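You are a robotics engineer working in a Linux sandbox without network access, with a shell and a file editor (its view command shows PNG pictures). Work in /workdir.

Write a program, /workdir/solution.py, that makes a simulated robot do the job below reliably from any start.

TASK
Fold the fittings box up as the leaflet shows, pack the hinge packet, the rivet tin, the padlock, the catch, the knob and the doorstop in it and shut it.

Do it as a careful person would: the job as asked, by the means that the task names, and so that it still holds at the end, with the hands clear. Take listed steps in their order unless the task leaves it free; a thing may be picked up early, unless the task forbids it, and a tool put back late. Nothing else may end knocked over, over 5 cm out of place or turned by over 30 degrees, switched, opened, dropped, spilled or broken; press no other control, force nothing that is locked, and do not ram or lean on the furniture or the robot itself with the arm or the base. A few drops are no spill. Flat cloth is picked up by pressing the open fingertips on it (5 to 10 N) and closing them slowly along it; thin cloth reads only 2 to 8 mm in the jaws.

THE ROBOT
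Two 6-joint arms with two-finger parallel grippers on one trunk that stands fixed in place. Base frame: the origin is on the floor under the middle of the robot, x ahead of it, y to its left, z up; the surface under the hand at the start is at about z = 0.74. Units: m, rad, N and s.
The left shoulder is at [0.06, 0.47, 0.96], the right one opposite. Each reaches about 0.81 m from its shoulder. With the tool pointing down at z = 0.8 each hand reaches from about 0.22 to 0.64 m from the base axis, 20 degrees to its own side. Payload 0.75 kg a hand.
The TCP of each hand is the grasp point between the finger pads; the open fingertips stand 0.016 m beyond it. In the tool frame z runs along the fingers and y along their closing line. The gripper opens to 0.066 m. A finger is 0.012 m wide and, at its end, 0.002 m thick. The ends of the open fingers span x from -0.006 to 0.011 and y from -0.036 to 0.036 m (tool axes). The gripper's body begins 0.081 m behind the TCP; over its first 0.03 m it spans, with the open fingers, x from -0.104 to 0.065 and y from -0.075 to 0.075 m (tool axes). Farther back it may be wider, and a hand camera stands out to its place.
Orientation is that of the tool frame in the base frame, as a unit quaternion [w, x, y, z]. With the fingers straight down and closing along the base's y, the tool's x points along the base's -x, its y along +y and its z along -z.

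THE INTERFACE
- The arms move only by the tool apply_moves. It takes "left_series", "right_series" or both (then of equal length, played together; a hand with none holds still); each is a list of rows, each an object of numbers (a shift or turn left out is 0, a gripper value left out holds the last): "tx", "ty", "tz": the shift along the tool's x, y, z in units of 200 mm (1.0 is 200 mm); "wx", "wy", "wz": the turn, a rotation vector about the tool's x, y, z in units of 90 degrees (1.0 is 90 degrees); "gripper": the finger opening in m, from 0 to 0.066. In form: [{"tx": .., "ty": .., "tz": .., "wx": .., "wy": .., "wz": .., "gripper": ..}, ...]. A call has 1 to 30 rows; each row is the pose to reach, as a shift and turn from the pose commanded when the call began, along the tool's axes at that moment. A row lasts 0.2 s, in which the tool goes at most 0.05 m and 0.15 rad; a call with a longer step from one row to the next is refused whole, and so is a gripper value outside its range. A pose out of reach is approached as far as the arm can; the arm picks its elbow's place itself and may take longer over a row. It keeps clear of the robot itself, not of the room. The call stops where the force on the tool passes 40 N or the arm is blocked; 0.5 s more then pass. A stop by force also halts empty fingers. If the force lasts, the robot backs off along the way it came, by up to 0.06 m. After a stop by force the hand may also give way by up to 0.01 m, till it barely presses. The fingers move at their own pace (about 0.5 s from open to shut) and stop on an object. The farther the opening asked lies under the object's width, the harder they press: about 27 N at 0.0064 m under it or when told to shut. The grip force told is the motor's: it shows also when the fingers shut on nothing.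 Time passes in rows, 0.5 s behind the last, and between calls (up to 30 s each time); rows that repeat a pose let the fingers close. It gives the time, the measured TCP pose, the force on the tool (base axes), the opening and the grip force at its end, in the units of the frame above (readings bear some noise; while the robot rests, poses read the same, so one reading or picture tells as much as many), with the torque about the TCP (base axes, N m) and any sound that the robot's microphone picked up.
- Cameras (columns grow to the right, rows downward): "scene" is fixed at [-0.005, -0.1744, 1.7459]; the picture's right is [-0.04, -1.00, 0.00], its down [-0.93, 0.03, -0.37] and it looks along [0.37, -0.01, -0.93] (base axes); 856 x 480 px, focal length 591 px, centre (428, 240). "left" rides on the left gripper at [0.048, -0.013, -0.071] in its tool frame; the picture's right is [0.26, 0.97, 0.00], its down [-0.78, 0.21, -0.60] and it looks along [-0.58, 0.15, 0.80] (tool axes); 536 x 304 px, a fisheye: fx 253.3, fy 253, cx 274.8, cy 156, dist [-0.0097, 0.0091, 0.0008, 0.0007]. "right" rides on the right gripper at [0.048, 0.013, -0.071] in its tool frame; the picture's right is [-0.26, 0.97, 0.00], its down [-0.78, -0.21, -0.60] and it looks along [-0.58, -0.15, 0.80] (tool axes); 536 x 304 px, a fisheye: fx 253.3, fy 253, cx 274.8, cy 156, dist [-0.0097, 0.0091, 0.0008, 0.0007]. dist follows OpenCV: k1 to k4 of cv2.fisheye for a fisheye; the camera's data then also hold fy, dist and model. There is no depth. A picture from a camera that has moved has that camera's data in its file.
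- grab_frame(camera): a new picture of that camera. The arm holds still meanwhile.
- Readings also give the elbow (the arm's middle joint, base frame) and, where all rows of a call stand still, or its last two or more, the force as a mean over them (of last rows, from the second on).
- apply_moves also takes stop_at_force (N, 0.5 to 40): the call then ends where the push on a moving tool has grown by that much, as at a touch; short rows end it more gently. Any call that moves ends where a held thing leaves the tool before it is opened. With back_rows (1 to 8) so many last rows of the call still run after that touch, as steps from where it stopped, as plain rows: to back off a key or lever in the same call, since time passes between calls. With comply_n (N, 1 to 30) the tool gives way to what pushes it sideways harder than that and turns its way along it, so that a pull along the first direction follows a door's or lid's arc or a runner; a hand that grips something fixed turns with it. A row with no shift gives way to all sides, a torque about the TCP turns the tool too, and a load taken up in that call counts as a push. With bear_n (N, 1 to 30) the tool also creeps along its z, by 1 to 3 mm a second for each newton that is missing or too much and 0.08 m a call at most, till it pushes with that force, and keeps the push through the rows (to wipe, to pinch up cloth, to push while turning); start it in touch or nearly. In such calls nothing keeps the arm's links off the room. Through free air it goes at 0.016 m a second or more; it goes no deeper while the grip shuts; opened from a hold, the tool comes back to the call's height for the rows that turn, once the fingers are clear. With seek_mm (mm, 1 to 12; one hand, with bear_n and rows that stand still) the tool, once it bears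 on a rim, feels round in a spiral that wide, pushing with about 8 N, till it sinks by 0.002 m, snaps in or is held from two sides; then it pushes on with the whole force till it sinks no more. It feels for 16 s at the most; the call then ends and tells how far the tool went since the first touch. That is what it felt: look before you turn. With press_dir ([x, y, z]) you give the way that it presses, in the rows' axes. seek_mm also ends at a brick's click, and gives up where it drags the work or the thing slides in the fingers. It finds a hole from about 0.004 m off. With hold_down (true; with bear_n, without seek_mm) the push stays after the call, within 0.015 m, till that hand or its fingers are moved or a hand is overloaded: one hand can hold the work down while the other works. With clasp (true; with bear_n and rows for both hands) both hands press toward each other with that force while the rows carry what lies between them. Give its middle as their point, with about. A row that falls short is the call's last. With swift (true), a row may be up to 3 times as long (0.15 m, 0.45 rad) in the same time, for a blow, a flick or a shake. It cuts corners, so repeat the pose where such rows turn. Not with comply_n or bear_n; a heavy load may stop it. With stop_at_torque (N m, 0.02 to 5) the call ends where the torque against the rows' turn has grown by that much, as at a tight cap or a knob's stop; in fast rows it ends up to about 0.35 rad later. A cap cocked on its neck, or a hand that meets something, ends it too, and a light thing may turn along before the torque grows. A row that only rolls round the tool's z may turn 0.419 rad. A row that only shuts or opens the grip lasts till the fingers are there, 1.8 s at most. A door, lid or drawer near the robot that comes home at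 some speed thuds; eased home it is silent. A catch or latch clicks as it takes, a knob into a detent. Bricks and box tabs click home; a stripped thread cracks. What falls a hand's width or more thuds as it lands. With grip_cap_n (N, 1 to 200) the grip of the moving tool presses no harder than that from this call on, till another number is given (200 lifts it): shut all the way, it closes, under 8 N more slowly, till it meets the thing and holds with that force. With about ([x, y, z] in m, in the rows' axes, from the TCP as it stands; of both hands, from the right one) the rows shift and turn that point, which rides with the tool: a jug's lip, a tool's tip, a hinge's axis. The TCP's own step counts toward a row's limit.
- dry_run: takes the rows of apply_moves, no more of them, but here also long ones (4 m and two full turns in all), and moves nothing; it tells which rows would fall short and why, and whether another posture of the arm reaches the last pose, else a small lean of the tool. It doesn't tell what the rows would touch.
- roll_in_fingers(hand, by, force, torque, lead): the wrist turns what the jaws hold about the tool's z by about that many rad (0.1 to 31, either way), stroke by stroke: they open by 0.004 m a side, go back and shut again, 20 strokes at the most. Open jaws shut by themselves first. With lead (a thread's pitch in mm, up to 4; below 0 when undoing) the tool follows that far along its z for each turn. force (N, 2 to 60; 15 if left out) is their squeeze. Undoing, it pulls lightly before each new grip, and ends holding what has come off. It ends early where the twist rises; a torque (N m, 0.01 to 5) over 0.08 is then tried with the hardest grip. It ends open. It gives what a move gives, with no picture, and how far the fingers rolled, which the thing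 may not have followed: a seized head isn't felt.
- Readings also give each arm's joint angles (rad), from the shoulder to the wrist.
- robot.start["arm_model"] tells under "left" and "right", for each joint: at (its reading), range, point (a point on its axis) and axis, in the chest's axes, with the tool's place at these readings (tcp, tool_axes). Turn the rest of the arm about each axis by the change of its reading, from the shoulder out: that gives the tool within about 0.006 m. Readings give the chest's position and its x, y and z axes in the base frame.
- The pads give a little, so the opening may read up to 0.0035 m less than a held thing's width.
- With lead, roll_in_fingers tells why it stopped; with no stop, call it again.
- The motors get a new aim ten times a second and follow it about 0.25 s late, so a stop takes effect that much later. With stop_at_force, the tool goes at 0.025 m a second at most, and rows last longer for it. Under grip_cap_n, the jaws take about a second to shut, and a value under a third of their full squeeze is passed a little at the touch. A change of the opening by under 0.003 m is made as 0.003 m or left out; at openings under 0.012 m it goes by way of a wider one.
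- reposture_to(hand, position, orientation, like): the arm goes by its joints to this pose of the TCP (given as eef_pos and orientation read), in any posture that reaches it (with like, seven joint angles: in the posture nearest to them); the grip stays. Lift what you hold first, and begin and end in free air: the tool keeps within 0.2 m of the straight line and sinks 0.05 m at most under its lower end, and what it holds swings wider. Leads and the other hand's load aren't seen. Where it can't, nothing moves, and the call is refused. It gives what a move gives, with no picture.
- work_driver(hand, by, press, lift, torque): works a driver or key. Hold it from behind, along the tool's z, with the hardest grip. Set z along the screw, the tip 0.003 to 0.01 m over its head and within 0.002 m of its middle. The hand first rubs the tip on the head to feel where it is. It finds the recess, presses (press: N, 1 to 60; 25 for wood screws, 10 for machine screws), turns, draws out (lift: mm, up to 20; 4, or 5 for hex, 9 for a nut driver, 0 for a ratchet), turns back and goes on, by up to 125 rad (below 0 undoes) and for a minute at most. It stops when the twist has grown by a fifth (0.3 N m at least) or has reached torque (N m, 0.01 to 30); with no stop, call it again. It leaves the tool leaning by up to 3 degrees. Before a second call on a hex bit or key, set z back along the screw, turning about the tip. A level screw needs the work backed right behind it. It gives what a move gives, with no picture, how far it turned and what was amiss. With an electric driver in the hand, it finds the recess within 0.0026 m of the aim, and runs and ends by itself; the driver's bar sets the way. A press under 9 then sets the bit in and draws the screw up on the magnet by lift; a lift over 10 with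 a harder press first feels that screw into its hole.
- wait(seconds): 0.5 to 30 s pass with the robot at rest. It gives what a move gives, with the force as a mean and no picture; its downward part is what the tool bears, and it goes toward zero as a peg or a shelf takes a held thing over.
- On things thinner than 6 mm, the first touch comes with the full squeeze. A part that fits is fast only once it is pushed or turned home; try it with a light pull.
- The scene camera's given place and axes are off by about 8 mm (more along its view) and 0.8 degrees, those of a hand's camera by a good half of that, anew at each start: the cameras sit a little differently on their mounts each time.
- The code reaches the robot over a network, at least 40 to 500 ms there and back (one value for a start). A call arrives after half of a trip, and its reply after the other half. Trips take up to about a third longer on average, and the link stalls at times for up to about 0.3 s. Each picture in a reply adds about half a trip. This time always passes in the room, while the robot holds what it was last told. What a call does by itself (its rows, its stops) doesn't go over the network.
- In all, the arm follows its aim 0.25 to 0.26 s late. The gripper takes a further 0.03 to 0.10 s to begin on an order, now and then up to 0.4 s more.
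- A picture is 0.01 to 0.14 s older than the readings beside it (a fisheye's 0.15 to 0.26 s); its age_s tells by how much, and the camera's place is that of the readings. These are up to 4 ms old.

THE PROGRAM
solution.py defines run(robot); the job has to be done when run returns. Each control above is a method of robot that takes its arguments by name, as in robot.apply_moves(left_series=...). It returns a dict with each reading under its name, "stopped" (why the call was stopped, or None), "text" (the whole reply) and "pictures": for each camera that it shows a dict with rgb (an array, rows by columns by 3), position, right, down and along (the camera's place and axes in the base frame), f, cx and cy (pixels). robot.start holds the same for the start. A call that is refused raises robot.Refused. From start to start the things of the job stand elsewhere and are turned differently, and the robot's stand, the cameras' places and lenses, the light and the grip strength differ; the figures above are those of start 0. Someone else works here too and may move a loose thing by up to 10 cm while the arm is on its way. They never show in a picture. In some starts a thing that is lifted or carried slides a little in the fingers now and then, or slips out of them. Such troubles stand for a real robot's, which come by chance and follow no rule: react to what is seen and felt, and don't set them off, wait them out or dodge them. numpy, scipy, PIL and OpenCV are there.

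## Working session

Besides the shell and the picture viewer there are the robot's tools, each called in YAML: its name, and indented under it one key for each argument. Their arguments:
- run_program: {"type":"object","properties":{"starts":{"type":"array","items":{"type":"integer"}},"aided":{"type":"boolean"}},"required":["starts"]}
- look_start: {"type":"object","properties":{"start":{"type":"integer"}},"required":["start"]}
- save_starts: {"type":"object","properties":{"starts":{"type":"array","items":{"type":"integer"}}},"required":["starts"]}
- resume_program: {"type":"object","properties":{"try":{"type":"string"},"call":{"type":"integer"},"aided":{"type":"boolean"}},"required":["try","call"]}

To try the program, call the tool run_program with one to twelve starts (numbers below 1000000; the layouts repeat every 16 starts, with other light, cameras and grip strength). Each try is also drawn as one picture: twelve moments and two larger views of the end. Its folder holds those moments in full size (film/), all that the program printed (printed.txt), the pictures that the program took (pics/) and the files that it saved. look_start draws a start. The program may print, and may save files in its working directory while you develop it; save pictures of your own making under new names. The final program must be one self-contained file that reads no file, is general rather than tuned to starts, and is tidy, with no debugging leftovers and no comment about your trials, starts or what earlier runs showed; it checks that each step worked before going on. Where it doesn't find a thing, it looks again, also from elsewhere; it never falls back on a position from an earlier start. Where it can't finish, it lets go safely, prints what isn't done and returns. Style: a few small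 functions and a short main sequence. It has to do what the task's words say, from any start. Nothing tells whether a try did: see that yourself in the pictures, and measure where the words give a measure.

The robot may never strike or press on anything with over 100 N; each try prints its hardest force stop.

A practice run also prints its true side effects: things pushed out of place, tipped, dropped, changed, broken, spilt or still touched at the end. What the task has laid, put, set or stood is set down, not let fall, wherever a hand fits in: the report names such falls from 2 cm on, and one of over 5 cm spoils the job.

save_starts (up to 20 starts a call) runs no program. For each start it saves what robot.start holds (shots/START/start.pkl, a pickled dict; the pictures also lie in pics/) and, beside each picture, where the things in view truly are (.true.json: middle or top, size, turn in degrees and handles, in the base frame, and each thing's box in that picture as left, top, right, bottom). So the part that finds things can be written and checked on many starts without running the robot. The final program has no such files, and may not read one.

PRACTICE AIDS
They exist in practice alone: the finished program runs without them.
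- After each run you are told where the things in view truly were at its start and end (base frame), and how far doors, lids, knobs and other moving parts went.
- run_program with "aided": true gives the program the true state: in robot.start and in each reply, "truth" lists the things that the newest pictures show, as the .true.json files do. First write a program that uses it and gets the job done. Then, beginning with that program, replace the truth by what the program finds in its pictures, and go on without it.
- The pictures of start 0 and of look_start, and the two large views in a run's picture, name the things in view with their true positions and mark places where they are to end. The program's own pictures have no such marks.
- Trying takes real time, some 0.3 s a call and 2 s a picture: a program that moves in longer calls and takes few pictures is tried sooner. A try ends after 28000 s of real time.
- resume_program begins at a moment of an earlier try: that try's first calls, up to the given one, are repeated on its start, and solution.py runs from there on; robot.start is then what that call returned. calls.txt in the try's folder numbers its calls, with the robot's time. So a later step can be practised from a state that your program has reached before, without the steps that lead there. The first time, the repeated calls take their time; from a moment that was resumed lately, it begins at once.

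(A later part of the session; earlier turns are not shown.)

```bash
cd /workdir; cat > dev/sum.sh <<'E'
#!/bin/bash
# sum.sh RUN [from-step] : compact log
for r in /workdir/runs/$1*; do echo "## $(basename $r)"; awk -v s="==== step ${2:-0} " 'index($0,s)==1{p=1} p' $r/log.txt | grep -v "sight\|look . press\|look . pry\|look lr drag\|state dragged\|state 0\|state 20\| plan \| held " | sed -E 's/ (T|I|fs|ns|ffe|nfe|F)=(8[0-9]|9[0-9]|10[0-9]) / \1=\2 /g' | cut -c1-${3:-150}; done
E
chmod +x dev/sum.sh; dev/sum.sh 079
```

```text
## 079_start3
==== step 0 call 0 t0 cpu0 19:15 finding the box
5 t10 item catch [299 302 740 120] 0.85 [-5.  16.5  0.  -7. ]
5 t10 look S calibrate 0.52 [413  60  -5] [-17.8  14.4  -0.4]
30 t82 look S calibrate 0.54 [426  47  -6] [-4.7  0.8 -0.6]
==== step 1 call 30 t82 cpu9 19:16 making room
33 t88 item hinge packet [ 334 -303  740   16] 0.94 [-7.5  1.   0.   0. ]
48 t116 item catch [298 284 740 130] 0.88 [-5.5 -1.5  0.   3. ]
53 t120 item catch [300 284 740 130] 0.94 [-4.5 -1.5  0.   3. ]
70 t145 item doorstop [466 293 740   0] 0.99 [-2.5 -1.   0.   0. ]
102 t193 look S calibrate 0.54 [414  73  -1] [-4.2  0.4 -0.7]
130 t273 look S calibrate 0.54 [415  74  -1] [-3.   0.8 -0.6]
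==== step 2 call 130 t273 cpu24 19:19 the side walls
148 t304 state pried [418  72   0] fs=38 l[100  12  40]e[-6  3  6]w66F27 r[-3 -2  6]e[ 0 -2  0]w41F25
158 t322 state bent [417  72   0] fs=140 ffe=-11 fbe=-11 l[55 10 33]e[4 2 4]w30F15 r[-3 -1  6]e[-1 -2  0]w40F22
164 t329 look lr bend 0.46 [414  71   0] [-3.  -0.5  0. ] fs=80/82 ffe=-5/-1 fbe=0/-1
174 t346 state pried [416  69   0] fs=82 ns=28 l[-112   10   31]e[-2 -2 -2]w66F17 r[-3 -1  6]e[-2 -5  0]w38F22
   force 181 left [-11.  19.  27.] settle
   !! 182 stopped in row 3 (left hand): the force on the tool passed its limit at 40 N (the readings are from after the stop); the commanded pose is n
182 t353 FAILED stopped in row 3 (left hand): the force on the tool passed its limit at 40 N (the readings are from after the stop); the commanded pos
191 t372 look S attempt 0.50 [408  70   0] [-4.6  0.8 -0.2]
201 t403 state bent [413  68   0] fs=139 ns=9 ffe=-8 fbe=-8 l[51 15 37]e[3 1 7]w32F13 r[-7  3  6]e[-3  1  0]w40F22
207 t410 look lr bend 0.44 [409  68   0] [-4.  -0.3  0.5] fs=80/82 ffe=-5/-1 fbe=1/-1
   force 211 left [-11.  18.  30.] settle
   !! 212 stopped in row 1 (left hand): the force on the tool passed its limit at 43 N (the readings are from after the stop); the commanded pose is n
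212 t420 FAILED stopped in row 1 (left hand): the force on the tool passed its limit at 43 N (the readings are from after the stop); the commanded pos
## 079_start8
==== step 0 call 0 t0 cpu0 19:15 finding the box
5 t12 look S calibrate 0.48 [343 -34 -27] [ -6.  -10.2  -0.1]
26 t64 look S calibrate 0.48 [348 -28 -28] [-0.7 -3.7 -0.7]
==== step 1 call 26 t64 cpu8 19:16 making room
30 t71 item hinge packet [ 302 -382  740  150] 0.95 [-5.5 -2.5  0.  -1. ]
47 t102 item catch [248 196 740   6] 0.63 [-2.5 -2.5  0.   6. ]
66 t134 item doorstop [298 283 740   0] 0.97 [ 3. -1.  0.  0.]
115 t214 look S calibrate 0.62 [403  76   0] [ 0.9 -3.5 -0.4]
145 t303 look S calibrate 0.62 [402  76   0] [ 0.3 -2.7 -0.4]
==== step 2 call 145 t303 cpu24 19:20 the side walls
162 t336 state pried [401  78   0] fs=13 l[ 70 -14  34]e[-38 -20   0]w66F12 r[-1 -2  6]e[-2  0  0]w41F26
172 t354 state bent [401  77   0] fs=143 ffe=-18 fbe=-18 l[55  6 33]e[3 0 4]w30F13 r[-2 -1  6]e[-3  0  0]w40F24
178 t362 look lr bend 0.45 [399  74   1] [-2.3 -2.6  0.6] fs=80/84 ffe=-5/-6 fbe=-3/-6
190 t382 state pried [400  74   1] fs=84 ns=29 ffe=-6 fbe=-6 l[-108   12   30]e[ 0 -1 -2]w66F18 r[-3 -1  6]e[-5 -3  0]w39F23
198 t398 state bent [401  74   1] fs=84 ns=147 ffe=-6 nfe=-28 fbe=-6 nbe=-28 l[-50   8  31]e[ 3 -1  3]w30F16 r[-2 -1  6]e[-3 -3  0]w40F28
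204 t406 look lr bend 0.38 [400  70   0] [-1.  -3.5 -0.6] ns=87/86 nfe=-5/-12 nbe=-5/-12
==== step 3 call 204 t406 cpu28 19:23 the front ears
   route 206 right 21 5 [-19, 154]
231 t454 look l fold_ear 0.49 [396  47   0] [-1.3 -1.9 -0.1] nfe=-12/-12 nbe=-5/-12
234 t468 state bent [397  49   0] fs=84 ns=84 ffe=-6 nfe=138 fbe=-6 nbe=-12 l[-70  29  24]e[-4 -3 -1]w12F7 r[ -2 -55   7]e[0 0 0]w66F22
238 t472 look lr fold_ear 0.42 [397  48   0] [ 0.6 -1.3  0.3] nfe=81/81 nbe=-5/-12
241 t478 look l fold_ear 0.43 [396  44   0] [-0.  -4.8 -0.2] ffe=-5/-6 nbe=-5/-12
244 t492 state bent [396  49   0] fs=79 ns=83 ffe=134 nfe=81 fbe=-6 nbe=-12 l[68 26 29]e[ 0 -3  1]w12F10 r[ -1 -55   6]e[ 0 -1  0]w66F23
248 t496 look lr fold_ear 0.39 [397  45   0] [ 0.6 -3.2 -0. ] ffe=78/79 nbe=-5/-12
==== step 4 call 248 t496 cpu32 19:25 the front wall
260 t513 state pried [396  48   0] fs=78 ns=83 ffe=79 nfe=81 fbe=-6 nbe=-12 l[ -1 113  73]e[ -7 -18   5]w66F8 r[ -1 -55   7]e[ 0 -1  0]w66F24
273 t528 state pried [397  47   0] fs=78 ns=83 ffe=79 nfe=81 fbe=-6 nbe=-12 l[ -3 111  73]e[ -9 -20   5]w66F8 r[ -2 -54   7]e[ 0 -1  0]w66F24
288 t546 state pried [397  47   0] fs=78 ns=83 ffe=79 nfe=81 fbe=-6 nbe=-12 l[ -3 112  71]e[ -9 -19   4]w66F8 r[ -2 -54   7]e[ 0 -1  0]w66F22
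303 t563 state pried [397  47   0] F=28 T=12 I=11 fs=78 ns=83 ffe=79 nfe=81 fbe=-6 nbe=-12 l[  4 120  72]e[ -2 -11   5]w66F7 r[ -2 -54   7]e[ 0 -2  0]
310 t579 state bent [397  47   0] F=91 T=8 I=6 fs=77 ns=81 ffe=93 nfe=81 fbe=-6 nbe=-12 l[  4  30 107]e[ 0 -2  0]w66F10 r[ -2 -55   6]e[ 0 -2  0]w66F2
315 t582 look lr bend 0.35 [397  44  -1] [-0.1 -3.3 -0.9] F=52/51 nbe=-5/-12
319 t599 state bent [397  46   0] F=23 T=81 I=11 fs=77 ns=81 ffe=79 nfe=81 fbe=-6 nbe=-12 l[  6 118  24]e[ 0 -1  2]w8F11 r[ -2 -54   6]e[ 0 -2  0]w66F
324 t604 look lr prefold_wall 0.29 [397  44  -1] [-0.2 -2.3 -0.9] F=37/36 T=47/46 I=-3/2 nbe=-5/-12
==== step 5 call 324 t604 cpu37 19:28 locking the front wall
329 t614 state 85 [397  46   0] F=81 T=66 I=5 fs=77 ns=80 ffe=95 nfe=91 fbe=-6 nbe=-12 l[ 7 84 57]e[ 2  3 -2]w66F13 r[ -2 -54   6]e[ 0 -2  0]w66F24
332 t618 state 112 [397  46   0] F=85 T=89 I=27 fs=91 ns=90 ffe=92 nfe=89 fbe=-6 nbe=-12 l[12 58 34]e[7 6 2]w48F14 r[ -2 -54   6]e[ 0 -2  0]w66F24
334 t620 state 160 [397  46   0] F=89 T=98 I=62 fs=90 ns=90 ffe=90 nfe=90 fbe=-6 nbe=-12 l[10 64 22]e[5 1 4]w24F10 r[ -2 -54   6]e[ 0 -2  0]w66F25
337 t623 state low [397  46   0] F=89 T=97 I=63 fs=90 ns=90 ffe=90 nfe=90 fbe=-6 nbe=-12 l[ 8 64 16]e[ 2 -4  4]w28F10 r[ -2 -54   6]e[ 0 -2  0]w66F25
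339 t626 state pinched [396  47   0] F=90 T=70 I=110 fs=90 ns=90 ffe=90 nfe=90 fbe=-6 nbe=-12 l[ 6 68 19]e[ 0 -5  3]w8F20 r[ -1 -54   6]e[ 0 -2  0]w66
345 t635 state low [395  48   1] F=90 T=81 I=98 fs=89 ns=90 ffe=90 nfe=90 fbe=-6 nbe=-12 l[11 67 12]e[3 2 0]w19F7 r[ -1 -55   6]e[ 0 -1  0]w66F24
347 t638 state pinched [395  49   1] F=90 T=82 I=99 fs=89 ns=90 ffe=90 nfe=90 fbe=-6 nbe=-12 l[10 67 12]e[ 2 -3  0]w8F22 r[ -2 -55   6]e[-1 -1  0]w66F
353 t646 state low [393  50   2] F=90 T=82 I=97 fs=89 ns=90 ffe=90 nfe=90 fbe=-6 nbe=-12 l[14 67  9]e[ 2  4 -3]w18F7 r[ -1 -56   6]e[-1 -1  0]w66F25
355 t649 state pinched [393  50   2] F=90 T=83 I=98 fs=89 ns=90 ffe=90 nfe=90 fbe=-5 nbe=-12 l[15 67 10]e[ 3 -2  0]w8F24 r[ -2 -56   6]e[-2  0  0]w66F
361 t657 state low [392  51   2] F=90 T=83 I=96 fs=89 ns=90 ffe=90 nfe=90 fbe=-5 nbe=-12 l[16 67  9]e[ 3  5 -3]w18F7 r[ -1 -56   6]e[-2  0  0]w66F24
363 t661 state pinched [392  51   2] F=90 T=84 I=97 fs=89 ns=90 ffe=90 nfe=90 fbe=-5 nbe=-12 l[17 67 11]e[ 4 -1  1]w8F22 r[ -1 -56   6]e[-2  0  0]w66F
371 t669 look lr lock_front 0.39 [391  46   2] [ 0.3 -4.8 -0.8] F=86/90 T=83/84 I=91/95 ffe=80/90 nfe=81/90 nbe=-5/-12
371 t669 FAILED the tabs do not click ['lock_front:1658'] l[ 18  66 103]e[ 3  4 -2]w30F7 r[ -1 -56   6]e[-2  0  0]w66F24
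380 t690 look S attempt 0.57 [390  48   2] [-0.8 -2.1 -0.5] T=103/84 ns=73/90 ffe=82/90 nfe=82/90
   !! 387 stopped in row 3 (left hand): the force on the tool passed its limit at 47 N (the readings are from after the stop); the commanded pose is n
387 t712 FAILED stopped in row 3 (left hand): the force on the tool passed its limit at 47 N (the readings are from after the stop); the commanded pos
```

```bash
cd /workdir && ls -la src dev && wc -l src/*.py && cat src/a_geom.py src/b_box.py
```

```text
dev:
total 288
drwxr-xr-x 3 agent agent  4096 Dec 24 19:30 .
drwxr-xr-x 9 agent agent  4096 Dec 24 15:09 ..
drwxr-xr-x 2 agent agent  4096 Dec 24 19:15 __pycache__
-rw-r--r-- 1 agent agent  1238 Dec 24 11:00 an10.py
-rw-r--r-- 1 agent agent  2134 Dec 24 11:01 an10b.py
-rw-r--r-- 1 agent agent  2302 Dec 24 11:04 an10c.py
-rw-r--r-- 1 agent agent   523 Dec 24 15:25 build.py
-rw-r--r-- 1 agent agent 88736 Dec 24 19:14 built.py
-rw-r--r-- 1 agent agent  1757 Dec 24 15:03 cal.pkl
-rw-r--r-- 1 agent agent 10528 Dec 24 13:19 ctl.py
-rw-r--r-- 1 agent agent  1305 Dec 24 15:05 data.py
-rw-r--r-- 1 agent agent  2422 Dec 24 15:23 design.py
-rw-r--r-- 1 agent agent   975 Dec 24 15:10 ev1.py
-rw-r--r-- 1 agent agent  1393 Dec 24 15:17 ev2.py
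-rw-r--r-- 1 agent agent  1420 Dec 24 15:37 ev3.py
-rw-r--r-- 1 agent agent   922 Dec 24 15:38 ev4.py
-rw-r--r-- 1 agent agent  1516 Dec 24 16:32 ev5.py
-rw-r--r-- 1 agent agent  1549 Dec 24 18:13 ev6.py
-rw-r--r-- 1 agent agent  1304 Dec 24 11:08 fric.py
-rw-r--r-- 1 agent agent 20033 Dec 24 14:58 job.py
-rw-r--r-- 1 agent agent  2473 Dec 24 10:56 kin.py
-rw-r--r-- 1 agent agent  1670 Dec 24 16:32 lib.py
-rw-r--r-- 1 agent agent    41 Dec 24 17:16 m1.py
-rw-r--r-- 1 agent agent  2372 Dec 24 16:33 m2.py
-rw-r--r-- 1 agent agent  2277 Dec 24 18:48 m3.py
-rw-r--r-- 1 agent agent   764 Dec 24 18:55 m4.py
-rw-r--r-- 1 agent agent  1081 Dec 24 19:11 m5.py
-rw-r--r-- 1 agent agent  1411 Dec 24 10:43 mos.py
-rw-r--r-- 1 agent agent   803 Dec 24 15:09 old.py
-rw-r--r-- 1 agent agent   439 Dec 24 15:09 ov.py
-rwxr-xr-x 1 agent agent   157 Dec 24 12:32 p.sh
-rw-r--r-- 1 agent agent  1691 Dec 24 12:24 reach.py
-rw-r--r-- 1 agent agent  1801 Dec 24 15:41 reach2.py
-rw-r--r-- 1 agent agent  1447 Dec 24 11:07 rect.py
-rw-r--r-- 1 agent agent   732 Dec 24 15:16 shots.py
-rw-r--r-- 1 agent agent   848 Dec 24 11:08 stiff.py
-rwxr-xr-x 1 agent agent   378 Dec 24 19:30 sum.sh
-rw-r--r-- 1 agent agent  1047 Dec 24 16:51 t.py
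-rw-r--r-- 1 agent agent  6431 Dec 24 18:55 tail.py
-rw-r--r-- 1 agent agent  1238 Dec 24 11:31 tops.py
-rw-r--r-- 1 agent agent  1369 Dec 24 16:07 views.py
-rw-r--r-- 1 agent agent  8154 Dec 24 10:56 vis.py
-rw-r--r-- 1 agent agent  1349 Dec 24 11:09 zoom.py

src:
total 108
drwxr-xr-x 2 agent agent  4096 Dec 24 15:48 .
drwxr-xr-x 9 agent agent  4096 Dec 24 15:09 ..
-rw-r--r-- 1 agent agent  1849 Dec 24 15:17 a_geom.py
-rw-r--r-- 1 agent agent  6873 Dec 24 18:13 b_box.py
-rw-r--r-- 1 agent agent  8470 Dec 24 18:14 c_view.py
-rw-r--r-- 1 agent agent  8047 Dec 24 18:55 d_arm.py
-rw-r--r-- 1 agent agent 11221 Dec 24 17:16 e_find.py
-rw-r--r-- 1 agent agent  7770 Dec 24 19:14 f_rig.py
-rw-r--r-- 1 agent agent  8645 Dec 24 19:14 g_job.py
-rw-r--r-- 1 agent agent  6211 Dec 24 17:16 h_carry.py
-rw-r--r-- 1 agent agent 14368 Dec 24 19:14 i_fold.py
-rw-r--r-- 1 agent agent  5250 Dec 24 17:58 j_lid.py
-rw-r--r-- 1 agent agent  3586 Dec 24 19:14 k_main.py
   71 src/a_geom.py
  137 src/b_box.py
  160 src/c_view.py
  150 src/d_arm.py
  209 src/e_find.py
  153 src/f_rig.py
  171 src/g_job.py
  127 src/h_carry.py
  306 src/i_fold.py
  117 src/j_lid.py
  113 src/k_main.py
 1714 total
"""Folds the fittings box, packs the six fittings in it and shuts it.

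Lengths are in mm, forces in N and angles in degrees (joint angles in rad). The box's own frame has its origin on
the bench under the middle of its base, u toward the far side wall and v toward the front wall.
"""
import re
from collections import namedtuple
from copy import deepcopy
from itertools import product

import cv2
import numpy as np
from numpy.linalg import norm
from scipy.optimize import least_squares
from scipy.spatial import cKDTree
from scipy.spatial.transform import Rotation

BENCH = 740.0


class Failed(Exception):
    """A step could not be done."""


# ---------------------------------------------------------------- geometry

def vec(*values):
    return np.array(values, float)


UP = vec(0, 0, 1)


def unit(v):
    return v / (norm(v, axis=-1, keepdims=True) + 1e-12)


def ramp(x, start, end):
    return np.clip((x - start) / (end - start), 0, 1)


def rotation(vector):
    return cv2.Rodrigues(np.asarray(vector, float))[0]


def rotation_vector(R):
    return Rotation.from_matrix(R).as_rotvec()


def about(axis, radians):
    R, j, k = np.eye(3), (axis + 1) % 3, (axis + 2) % 3
    R[j, j] = R[k, k] = np.cos(radians)
    R[k, j], R[j, k] = np.sin(radians), -np.sin(radians)
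    return R


def yawed(degrees):
    return about(2, np.radians(degrees))


def tool(azimuth, lean):
    """Tool axes with the fingers leaning from straight down toward the azimuth and closing across it."""
    return yawed(azimuth) @ about(1, -np.radians(lean)) @ np.diag([-1., 1, -1])


def inside(polygon, points):
    x, y, a, b = points[:, :1], points[:, 1:2], polygon, np.roll(polygon, -1, 0)
    slope = (b[:, 0] - a[:, 0]) / (b[:, 1] - a[:, 1] + 1e-9)
    return (((a[:, 1] > y) != (b[:, 1] > y)) & (x < a[:, 0] + (y - a[:, 1]) * slope)).sum(1) % 2 == 1


# ---------------------------------------------------------------- the box

Panel = namedtuple('Panel', 'parent hinge axis outline')
SKIN = 1.5  # half the card's thickness; the hinges lie half way through it


def mirrored(points, su=1, sv=1):
    return np.array(points, float)[::su * sv] * (su, sv)


def symmetric(*half):
    return np.vstack([half, mirrored(half, -1)])


def make_panels():
    """The blank's panels, each after its parent, with counter-clockwise outlines."""
    panels = {
        'base': Panel(None, (0, 0), (1, 0), symmetric((96.4, -74.1), (96.4, 74.1))),
        'front': Panel('base', (0, 74.1), (1, 0), symmetric((97.7, 74.1), (97.7, 125.2))),
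        'top': Panel('front', (0, 125.2), (1, 0), symmetric((93.7, 125.2), (93.7, 131.9))),
        'inner': Panel('top', (0, 131.9), (1, 0),
                       symmetric((93.7, 131.9), (90.8, 180), (71, 180), (69, 183), (38, 183), (36, 180))),
        'back': Panel('base', (0, -74.1), (-1, 0), symmetric((96.3, -125), (96.3, -74.1))),
        'lid': Panel('back', (0, -125), (-1, 0), symmetric((92.3, -263.3), (92.3, -125))),
        'flap': Panel('lid', (0, -263.3), (-1, 0), symmetric((75.7, -306.1), (87.7, -263.3)))}
    side = [(96.4, -70.7), (147.8, -70.7), (147.8, 70.7), (96.4, 70.7)]
    ear = [(99.4, 70.7), (145.9, 70.7), (145.9, 110), (136, 129.7), (99.4, 129.7)]
    wing = [(92.3, -131), (92.3, -257), (135.5, -241), (135.5, -178), (121, -152.5), (112, -142.5), (101, -134)]
    for s, name in ((1, 'far'), (-1, 'near')):
        panels[name + ' side'] = Panel('base', (96.4 * s, 0), (0, -s), mirrored(side, s))
        panels[name + ' front ear'] = Panel(name + ' side', (0, 70.7), (1, 0), mirrored(ear, s))
        panels[name + ' back ear'] = Panel(name + ' side', (0, -70.7), (-1, 0), mirrored(ear, s, -1))
        panels[name + ' wing'] = Panel('lid', (92.3 * s, 0), (0, -s), mirrored(wing, s))
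    return panels


PANELS = make_panels()
INDEX = {name: i for i, name in enumerate(PANELS)}
SLOTS = [mirrored([(35, 65.2), (35, 69.7), (71, 69.7), (71, 65.2)], s) for s in (1, -1)]


def sample_borders(step=4):
    """Points on the panels' borders: place, direction, panel, and the hinge there (0 at a cut edge)."""
    rows = []
    for i, outline in [*enumerate(p.outline for p in PANELS.values()), *((0, slot) for slot in SLOTS)]:
        for a, b in zip(outline, np.roll(outline, -1, 0)):
            n, t = int(norm(b - a) / step), unit(b - a)
            points = a + np.outer((np.arange(n) + 0.5) / max(n, 1), b - a)
            hinge = np.zeros(n)
            for k, other in enumerate(PANELS.values()):
                hinge[inside(other.outline, points + 0.3 * vec(t[1], -t[0])) & (k != i)] = max(i, k)
            rows += [(*p, 0, *t, 0, i, h) for p, h in zip(points, hinge) if n > 1]
    rows = np.array(rows)
    return rows[:, :3], rows[:, 3:6], rows[:, 6].astype(int), rows[:, 7].astype(int)


BORDER, BORDER_DIR, BORDER_PANEL, BORDER_HINGE = sample_borders()
RIM, OUTLINE, FLUTES = range(3)  # edges in a picture: a face ends, the card ends, or its cut edge is in view
GRID = vec(*product(range(-145, 150, 10), range(-303, 190, 10), [0]))
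FACE_PANEL, FACE = zip(*((i, point) for i, p in enumerate(PANELS.values()) for point in GRID[inside(p.outline, GRID)]))


class Box:
    """Where the box lies, and how far each of its hinges is bent."""

    def __init__(self, x, y, yaw=0, angles=None):
        self.place, self.angles = vec(x, y, yaw), dict(angles or {})

    @property
    def axes(self):
        return yawed(self.place[2])

    def point(self, p):
        return vec(*self.place[:2], BENCH) + np.asarray(p, float) @ self.axes.T

    def local(self, p):
        return (p - vec(*self.place[:2], BENCH)) @ self.axes

    def angle(self, name):
        return self.angles.get(name, 0)

    def bent(self, angles):
        return Box(*self.place, {**self.angles, **angles})

    def frames(self):
        """Each panel's axes and origin in the box's frame."""
        R, t = [np.eye(3)], [UP * SKIN]
        for name, panel in list(PANELS.items())[1:]:
            turn = rotation(vec(*panel.axis, 0) * np.radians(self.angle(name)))
            hinge, k = vec(*panel.hinge, 0), INDEX[panel.parent]
            R.append(R[k] @ turn)
            t.append(t[k] + R[k] @ (hinge - turn @ hinge))
        return np.array(R), np.array(t)

    def on(self, panel, p, angles):
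        """Where a point of the flat blank gets to with its panel at these angles, and that panel's axes."""
        R, t = self.bent(angles).frames()
        return R[INDEX[panel]] @ vec(*p) + t[INDEX[panel]], R[INDEX[panel]]

    def carry(self, panels, points):
        R, t = self.frames()
        return self.point(np.einsum('nij,nj->ni', R[panels], points) + t[panels])

    def faces(self):
        return self.carry([*FACE_PANEL], vec(*FACE))

    def surface(self):
        return np.vstack([self.carry(BORDER_PANEL, BORDER), self.faces()])

    def edges(self, eye):
        """The border points that an eye sees: their numbers, their places on the panels, and their kinds."""
        R, t = self.frames()
        eye = self.local(eye)
        eyes = np.einsum('kji,kj->ki', R, eye - t)
        sight = unit(eyes[BORDER_PANEL] - BORDER)
        outward = np.cross(BORDER_DIR, UP)
        away = unit(np.cross(BORDER_DIR, sight)) * np.sign(sight[:, 2:])
        sharp = np.abs([90] + [self.angle(name) for name in list(PANELS)[1:]])[BORDER_HINGE] > 35
        facing = (outward * sight).sum(1) * (BORDER_HINGE == 0) * (R[BORDER_PANEL, 2, 2] < 0.97)
        width = facing / norm(eyes[BORDER_PANEL] - BORDER, axis=1) * 2 * SKIN
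        found = []
        for kind, shown, face, probe in ((RIM, sharp & (abs(sight[:, 2]) > 0.12), np.sign(sight[:, 2]), -outward),
                                         (OUTLINE, sharp, np.sign(away[:, 2]), away),
                                         (FLUTES, width > 0.009, 0 * width, outward)):
            ids = np.flatnonzero(shown)
            places, panel = BORDER[ids] + np.outer(face[ids] * SKIN, UP), BORDER_PANEL[ids]
            probes = np.einsum('nij,nj->ni', R[panel], places + probe[ids]) + t[panel]
            clear = np.ones(len(ids), bool)
            for k, other in enumerate(PANELS.values()):
                p, level = (probes - t[k]) @ R[k], SKIN * np.sign(eyes[k, 2])
                behind = (p[:, 2] - level) * np.sign(level) < -0.5
                hits = p + (eyes[k] - p) * ((level - p[:, 2]) / (eyes[k, 2] - p[:, 2] + 1e-9))[:, None]
                backdrop = (kind == OUTLINE) & (abs(p[:, 2]) < abs(eyes[k, 2]))
                test = np.flatnonzero(clear & (panel != k) & (behind | backdrop))
                clear[test[inside(other.outline, hits[test])]] = False
            found.append((ids[clear], places[clear], np.full(clear.sum(), kind)))
        return [np.concatenate(part) for part in zip(*found)]
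```

```bash
cd /workdir && cat src/c_view.py src/d_arm.py
```

```text
# ---------------------------------------------------------------- pictures

FINGER = vec((7, -0.5, 18), (7, 4, 18), (12, -0.5, -60), (13, 27, -30), (16, 44, -45), (16, 46, -75))


class View:
    """A picture, the camera that took it, and which of its pixels the robot doesn't hide."""

    def __init__(self, picture):
        u, _, v = np.linalg.svd(vec(picture['right'], picture['down'], picture['along']).T)
        self.position, self.axes = self.told = 1000 * vec(*picture['position']), u @ v
        self.focal = vec(picture['f'], picture.get('fy', picture['f']))
        self.centre = vec(picture['cx'], picture['cy']) - 0.5
        self.fisheye, self.doubt = picture.get('dist'), (0.7, 0.004)  # doubt: of the camera's place and axes
        self.rgb = np.asarray(picture['rgb'], np.float32)
        red, green, blue = cv2.split(cv2.GaussianBlur(self.rgb, (0, 0), 0.7))
        self.bright = np.log(0.55 * red + 0.45 * green + 12)
        self.tan = np.log((red + green + 16) / (2 * blue + 16))
        self.colour = cv2.merge([self.bright, self.tan, np.log((red + 8) / (green + 8))])
        self.free = np.ones(red.shape, np.uint8)
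        if self.fisheye is not None:
            rows, columns = np.indices(red.shape)
            self.free[np.hypot(columns - self.centre[0], rows - self.centre[1]) > 1.04 * self.focal[0]] = 0

    def stretch(self, angle):
        return 1 + sum(k * angle ** (2 * i + 2) for i, k in enumerate(self.fisheye))

    def pixels(self, points, error=np.zeros(6)):
        p = (points - self.position - error[:3]) @ self.axes @ rotation(error[3:])
        if self.fisheye is None:
            return p[..., :2] / np.maximum(p[..., 2:], 1) * self.focal + self.centre
        angle = np.arctan2(norm(p[..., :2], axis=-1, keepdims=True), p[..., 2:])
        return unit(p[..., :2]) * angle * self.stretch(angle) * self.focal + self.centre

    def rays(self, pixels):
        m = (np.asarray(pixels, float) - self.centre) / self.focal
        radius = norm(m, axis=-1, keepdims=True)
        angle = np.arctan(radius) if self.fisheye is None else radius / self.stretch(radius / self.stretch(radius))
        return np.concatenate([unit(m) * np.sin(angle), np.cos(angle)], -1) @ self.axes.T

    def on_level(self, pixels, z):
        rays = self.rays(pixels)
        return self.position + rays * (z - self.position[2]) / np.minimum(rays[..., 2:], -1e-3)

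    @staticmethod
    def sample(image, pixels, mode=cv2.INTER_LINEAR):
        grid = pixels.astype(np.float32).reshape(len(pixels), -1, 2)
        return cv2.remap(image, grid, None, mode).reshape(pixels.shape[:-1] + image.shape[2:])

    def shows(self, pixels):
        return self.sample(self.free, pixels, cv2.INTER_NEAREST) > 0

    def hull(self, points):
        return cv2.convexHull(np.clip(self.pixels(points), -3000, 3000).round().astype(np.int32))

    def hide(self, points):
        cv2.fillConvexPoly(self.free, self.hull(points), 0)

    def hide_fingers(self, position, axes, width):
        for side in (1, -1):
            corners = (np.vstack([FINGER, FINGER * (-1, 1, 1)]) + (0, width / 2, 0)) * (1, side, 1)
            self.hide(position + np.vstack([corners, *((corners + c) / 2 for c in corners)]) @ axes.T)

    def hide_balls(self, balls):
        ring = vec(*((np.cos(a), np.sin(a)) for a in np.arange(0, 6.2, 0.5)))
        for *centre, radius in balls:
            sight = unit(centre - self.position)
            if sight @ self.axes[:, 2] > 0.3:
                across = unit(np.cross(sight, self.axes[:, 0]))
                self.hide(centre + 1.15 * radius * ring @ vec(across, np.cross(sight, across)))

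    def strays(self, points, error):
        """How many of some points that should show card are less tan than most of them are."""
        pixels = self.pixels(points, error)
        tan = self.sample(self.tan, pixels)[self.shows(pixels)]
        return ramp(np.median(tan) - tan, 0.05, 0.12).sum() if len(tan) else 0

    def steps(self, pixels, normals, tangents, reach, kinds, level):
        """Offsets and strengths of what looks like each point's kind of edge, across that edge."""
        offsets = np.arange(-reach - 2, reach + 2.01, 0.5)
        grid = pixels[:, None] + normals[:, None] * offsets[:, None]
        seen = self.shows(grid)

        def fall(image):
            v = sum(self.sample(image, grid + unit(tangents)[:, None] * d) for d in (-1.2, 0, 1.2)) / 3
            return (v[:, 2:-6] + v[:, 3:-5] - v[:, 5:-3] - v[:, 6:-2]) / 2
        light, fluted = fall(self.bright), kinds == FLUTES
        s = np.where(kinds[:, None] == OUTLINE, 2 * fall(self.tan), np.where(level[:, None], light, 0.7 * abs(light)))
        if fluted.any():
            rows = vec(*(self.sample(self.bright, grid[fluted] + tangents[fluted, None] * d) for d in range(-6, 7, 2)))
            ripple = abs(rows[:-2] - 2 * rows[1:-1] + rows[2:])
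            s[fluted] = cv2.GaussianBlur(np.median(ripple, 0), (15, 1), 3)[:, 4:-4] - 0.03
        seen = seen[:, :-8] & seen[:, 8:]
        a, b, c = s[:, :-2], s[:, 1:-1], s[:, 2:]
        peak = (b >= a) & (b > c) & (b > 0.035) & seen[:, :-2] & seen[:, 2:]
        where = offsets[5:-5] + 0.25 * (a - c) / np.minimum(a - 2 * b + c, -1e-6)
        return np.where(peak, where, 0), np.where(peak, np.minimum(b / 0.2, 1), 0)


Fit = namedtuple('Fit', 'box cameras spread score share')


def fit_box(box, views, shift=4, hinges=None, scales=(6, 4, 2.5, 1.5, 1)):
    """Fits the box's place, some of its hinges and the cameras' errors to the edges in the pictures.

    shift and hinges tell how unsure each is; scales are the pixel distances over which edges attract.
    """
    hinges = hinges or {}
    own = 3 + len(hinges)
    sigma = np.r_[shift, shift, shift / 3, list(hinges.values()), np.repeat([view.doubt for view in views], 3)]

    def state(x):
        x = x * sigma
        bent = {name: box.angle(name) + change for name, change in zip(hinges, x[3:])}
        return Box(*box.place + x[:3], {**box.angles, **bent}), x[own:].reshape(-1, 6)

    def measure(k, view, x, scale):
        now, errors = state(x)
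        ids, places, kinds = now.edges(view.position + errors[k, :3])
        keep = view.shows(view.pixels(now.carry(BORDER_PANEL[ids], places), errors[k]))
        ids, places, kinds = ids[keep], places[keep], kinds[keep]
        if not len(ids):
            return np.zeros((0, len(x))), *np.zeros((2, 0, 4 * int(2 * scale + 2) - 1)), np.zeros(0)

        def project(x, nudge=0):
            moved, errors = state(x)
            return view.pixels(moved.carry(BORDER_PANEL[ids], places + nudge), errors[k])
        pixels = project(x)
        along = project(x, 0.1 * BORDER_DIR[ids]) - pixels
        normals = unit(along[:, ::-1] * (1, -1))
        normals *= np.sign(((project(x, 0.1 * np.cross(BORDER_DIR[ids], UP)) - pixels) * normals).sum(1))[:, None]
        slopes = np.zeros((len(ids), len(x)))
        for j in [*range(own), *range(own + 6 * k, own + 6 * k + 6)]:
            slopes[:, j] = ((project(x + 1e-3 * np.eye(len(x))[j]) - pixels) * normals).sum(1) * 1e3
        level = (now.frames()[0][BORDER_PANEL[ids], 2, 2] > 0.97) & (BORDER_HINGE[ids] == 0)
        weights = np.minimum(norm(along, axis=1) * 13, 1) * vec(1, 0.5, 1.5)[kinds]
        return slopes, *view.steps(pixels, normals, 10 * along, int(2 * scale + 2), kinds, level), weights

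    x = np.zeros(len(sigma))
    for scale in scales:
        slopes, offsets, strengths, weights = map(np.concatenate, zip(*(
            measure(k, view, x, scale) for k, view in enumerate(views))))
        change = np.zeros(len(x))
        for _ in range(5):
            pull = strengths ** 2 * np.exp(-0.5 * ((offsets - (slopes @ change)[:, None]) / scale) ** 2)
            total = pull.sum(1)
            match = total / (total + 0.25)
            trust = match * weights / (2 * scale ** 2)
            information = slopes.T @ (slopes * trust[:, None]) + np.eye(len(x))
            change = np.linalg.solve(information, slopes.T @ (trust * (pull * offsets).sum(1) / (total + 1e-9)) - x)
        x = x + change
    spread = np.linalg.inv(information) * np.outer(sigma, sigma)
    box, errors = state(x)
    stray = sum(view.strays(box.faces(), error) for view, error in zip(views, errors))
    score = (match - 0.15) @ weights - x @ x / 2 - 0.8 * stray
    return Fit(box, errors, spread, score, match @ weights / (weights.sum() + 5))


def best(fits):
    return max(fits, key=lambda fit: fit.score)
# ---------------------------------------------------------------- the arms

OPEN = 66.0
TIP = vec(3.5, 0, 17.5)  # the middle of the fingertips in the tool's frame
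UPPER_ARM, FOREARM, HAND, KINK = 305.94, 300.0, 199.7, 0.1974
FLANGE = vec((0, 0, 1), (0, 1, 0), (-1, 0, 0))
LIMITS = vec((-3.054, 3.054), (-1.815, 1.221), (0.035, 3.106), (-3.054, 3.054), (-1.832, 2.199), (-3.054, 3.054))
FRICTION = vec(3, 14, 8, 4, 4, 4) / 1000  # rad by which each joint lags behind its command
STIFFNESS = vec(73, 230, 250, 15, 37, 12) * 1000  # N mm per rad
LEVERS = vec(450, 450, 400, 150, 220, 90)  # mm that the hand sweeps per rad
SAG = vec(0, 34, 21, 0, 0, 0) / 1e6  # rad per mm of lever
FINGER_BALLS = vec((0, 1, 12, 7), (0, 4, 0, 9), (0, 8, -17, 14), (0, 12, -50, 26))
HAND_BALLS = vec((0, -55, -95, 26), (0, -20, -95, 28), (0, 20, -95, 28), (0, 55, -95, 26), (-78, 0, -100, 34),
                 (-45, 0, -105, 28), (50, 0, -80, 24), (0, 0, -135, 38), (0, 0, -170, 35))


class Goal(namedtuple('Goal', 'tip axes width push', defaults=(OPEN, np.zeros(3)))):
    """Where the fingertips are to be, how wide, and with what force they are to push there."""

    def shifted(self, by):
        return Goal(self.tip + by, self.axes, self.width)

    def raised(self, by):
        return self.shifted(UP * by)

    def backed(self, by):
        return self.shifted(-self.axes[:, 2] * by)

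    def eased(self):
        return self.raised(0)

    def opened(self, width):
        return self._replace(width=width)

    def pushing(self, force):
        return self._replace(push=self.push + force)


def at(box, p, axes, width=OPEN, finger=0, push=(0, 0, 0)):
    """The goal, given in the box's frame, that puts the lowest edge of the tips, or of one finger's, at a point."""
    axes = box.axes @ axes
    corner = vec(-4.5 * np.clip(8 * axes[2, 0], -1, 1), finger * width / 2, 0)
    return Goal(box.point(p) - axes @ corner, axes, width, box.axes @ vec(*push))


class Arm:
    """One arm: its kinematics, its calibration, and the commands that make up for its soft joints."""

    def __init__(self, name, start):
        self.name, self.side = name, 1 if name == 'left' else -1
        self.mirror, self.shoulder = np.diag([1., -self.side, 1]), vec(60, 470 * self.side, 960)
        self.offsets, self.sense = np.zeros((2, 6))
        self.cargo, self.holding = np.zeros((0, 4)), None
        self.park = Goal(vec(300, 620 * self.side, 980), tool(-20 * self.side, 5))
        self.read(start)
        self.rest()
        self.command = self.told

    def read(self, reply):
        self.reading = vec(*reply[self.name + '_joint angles'])[[0, 1, 3, 4, 5, 6]]
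        w, x, y, z = reply[self.name + '_orientation']
        self.width = float(np.clip(1000 * reply[self.name + '_grip_width'], 0, OPEN))
        self.told = 1000 * vec(*reply[self.name + '_eef_pos']), Rotation.from_quat([x, y, z, w]).as_matrix(), self.width
        self.joints = self.reading + self.offsets
        self.position, self.axes = self.correct(*self.told[:2], self.reading, self.offsets, np.zeros(6))
        self.tip = self.position + self.axes @ TIP

    def rest(self):
        """Makes the measured pose the goal."""
        self.goal, self.target = Goal(self.tip, self.axes, self.width), self.joints
        self.load, self.bias = np.zeros((2, 6))
        self.steady = False  # whether the commands keep to the same side of the joints' friction

    def correct(self, position, axes, reading, offsets, mount):
        """The true pose of something on the hand, from the pose told and the errors of the joints and of its mount."""
        (p0, R0), (p1, R1) = self.forward(reading)[:2], self.forward(reading + offsets)[:2]
        return p1 + R1 @ (R0.T @ (position - p0) + mount[:3]), R1 @ R0.T @ axes @ rotation(mount[3:])

    def forward(self, q):
        """The tool's position and axes, and a point on each joint's axis and that axis."""
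        turned = about(2, q[0])
        elbow = turned @ about(1, q[1] + KINK)[:, 2] * UPPER_ARM
        forearm = turned @ about(1, q[1] + q[2] - np.pi / 2)
        wrist, rolled = elbow + forearm[:, 0] * FOREARM, forearm @ about(0, q[3])
        axes = rolled @ about(1, q[4]) @ about(0, q[5]) @ FLANGE
        points = self.shoulder + vec(0 * elbow, 0 * elbow, elbow, wrist, wrist, wrist) @ self.mirror
        turns = vec(UP, turned[:, 1], turned[:, 1], forearm[:, 0], rolled[:, 1], axes[:, 2]) @ self.mirror * -self.side
        axes = self.mirror @ axes @ self.mirror
        return points[3] + axes[:, 2] * HAND, axes, points, turns

    def solve(self, goal):
        """The joint angles for a goal, and by how many mm it could be missed and still be reached with ease."""
        wrist = self.mirror @ (goal.tip - goal.axes @ (TIP + UP * HAND) - self.shoulder)
        spare = UPPER_ARM + FOREARM - 2 - norm(wrist)
        span = norm(wrist) + min(spare, 0)
        heading = np.arctan2(wrist[1], wrist[0])
        pitch = np.arctan2(norm(wrist[:2]), wrist[2]) - KINK
        pitch -= np.arccos((UPPER_ARM ** 2 + span ** 2 - FOREARM ** 2) / (2 * UPPER_ARM * span))
        bend = np.pi + KINK - np.arccos((UPPER_ARM ** 2 + FOREARM ** 2 - span ** 2) / (2 * UPPER_ARM * FOREARM))
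        L = (about(2, heading) @ about(1, pitch + bend - np.pi / 2)).T @ self.mirror @ goal.axes @ self.mirror @ FLANGE.T
        q = vec(heading, pitch, bend, np.arctan2(L[1, 0], -L[2, 0]), np.arccos(np.clip(L[0, 0], -1, 1)),
                np.arctan2(L[0, 1], L[0, 2]))
        read = q - self.offsets
        return q, min(spare, 300 * min((read - LIMITS[:, 0]).min() - 0.03, (LIMITS[:, 1] - read).min() - 0.03,
                                       read[4] - 0.15, 2.4 - abs(read[3])))

    def ease(self, *goals):
        return min(self.solve(goal)[1] for goal in goals)

    def row(self, q, width, push=np.zeros(3)):
        """The pose to command so that the joints come to q, and push, against their sag and friction."""
        position, axes, points, turns = self.forward(q)
        lever = np.cross(turns, position + axes @ TIP - points)
        load = lever @ push / STIFFNESS
        if not self.steady:
            self.sense = np.clip(self.sense + (q - self.target + load - self.load) / 0.003, -1, 1)
        self.target, self.load = q, load
        sag = -np.cross(turns, position - points)[:, 2] * SAG
        return *self.forward(q - self.offsets - sag + FRICTION * self.sense + self.bias + load)[:2], width

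    def series(self, rows):
        """Rows as the robot takes them: relative to the pose last commanded."""
        origin, turn, _ = self.command
        return [dict(zip(('tx', 'ty', 'tz', 'wx', 'wy', 'wz', 'gripper'), map(float, (
            *(position - origin) @ turn / 200, *rotation_vector(turn.T @ axes) * 2 / np.pi,
            np.clip(width, 0, OPEN) / 1000)))) for position, axes, width in rows]

    def balls(self, q=None, width=None, whole=False):
        """Balls (x, y, z, radius) that fill the hand, what it holds and the forearm, or the whole arm."""
        position, axes, points, _ = self.forward(self.joints if q is None else q)
        finger = FINGER_BALLS + (0, (self.width if width is None else width) / 2, 0, 0)
        hand = np.vstack([finger, finger * (1, -1, 1, 1), HAND_BALLS, self.cargo])
        hand[:, :3] = position + hand[:, :3] @ axes.T
        links = [(*points[3] + (points[2] - points[3]) * t, 40) for t in (0, 0.2, 0.4, 0.6)]
        if whole:
            links += [(*points[2] + (end - points[2]) * t, 62) for end in points[[0, 3]] for t in (0, 0.2, 0.4)]
            links += [(*points[0] + (points[2] - points[0]) * t, 75) for t in (0, 0.2, 0.4)]
        return np.vstack([hand, links])


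def gap(balls, others):
    return (norm(balls[:, None, :3] - others[:, :3], axis=2) - balls[:, None, 3] - others[:, 3]).min()


def headroom(balls):
    """How far balls are from the bench and from the robot's trunk."""
    trunk = np.hypot(np.maximum(balls[:, 0] - 180, 0), np.maximum(balls[:, 2] - 870, 0))
    return np.minimum(trunk, balls[:, 2] - BENCH) - balls[:, 3]
```

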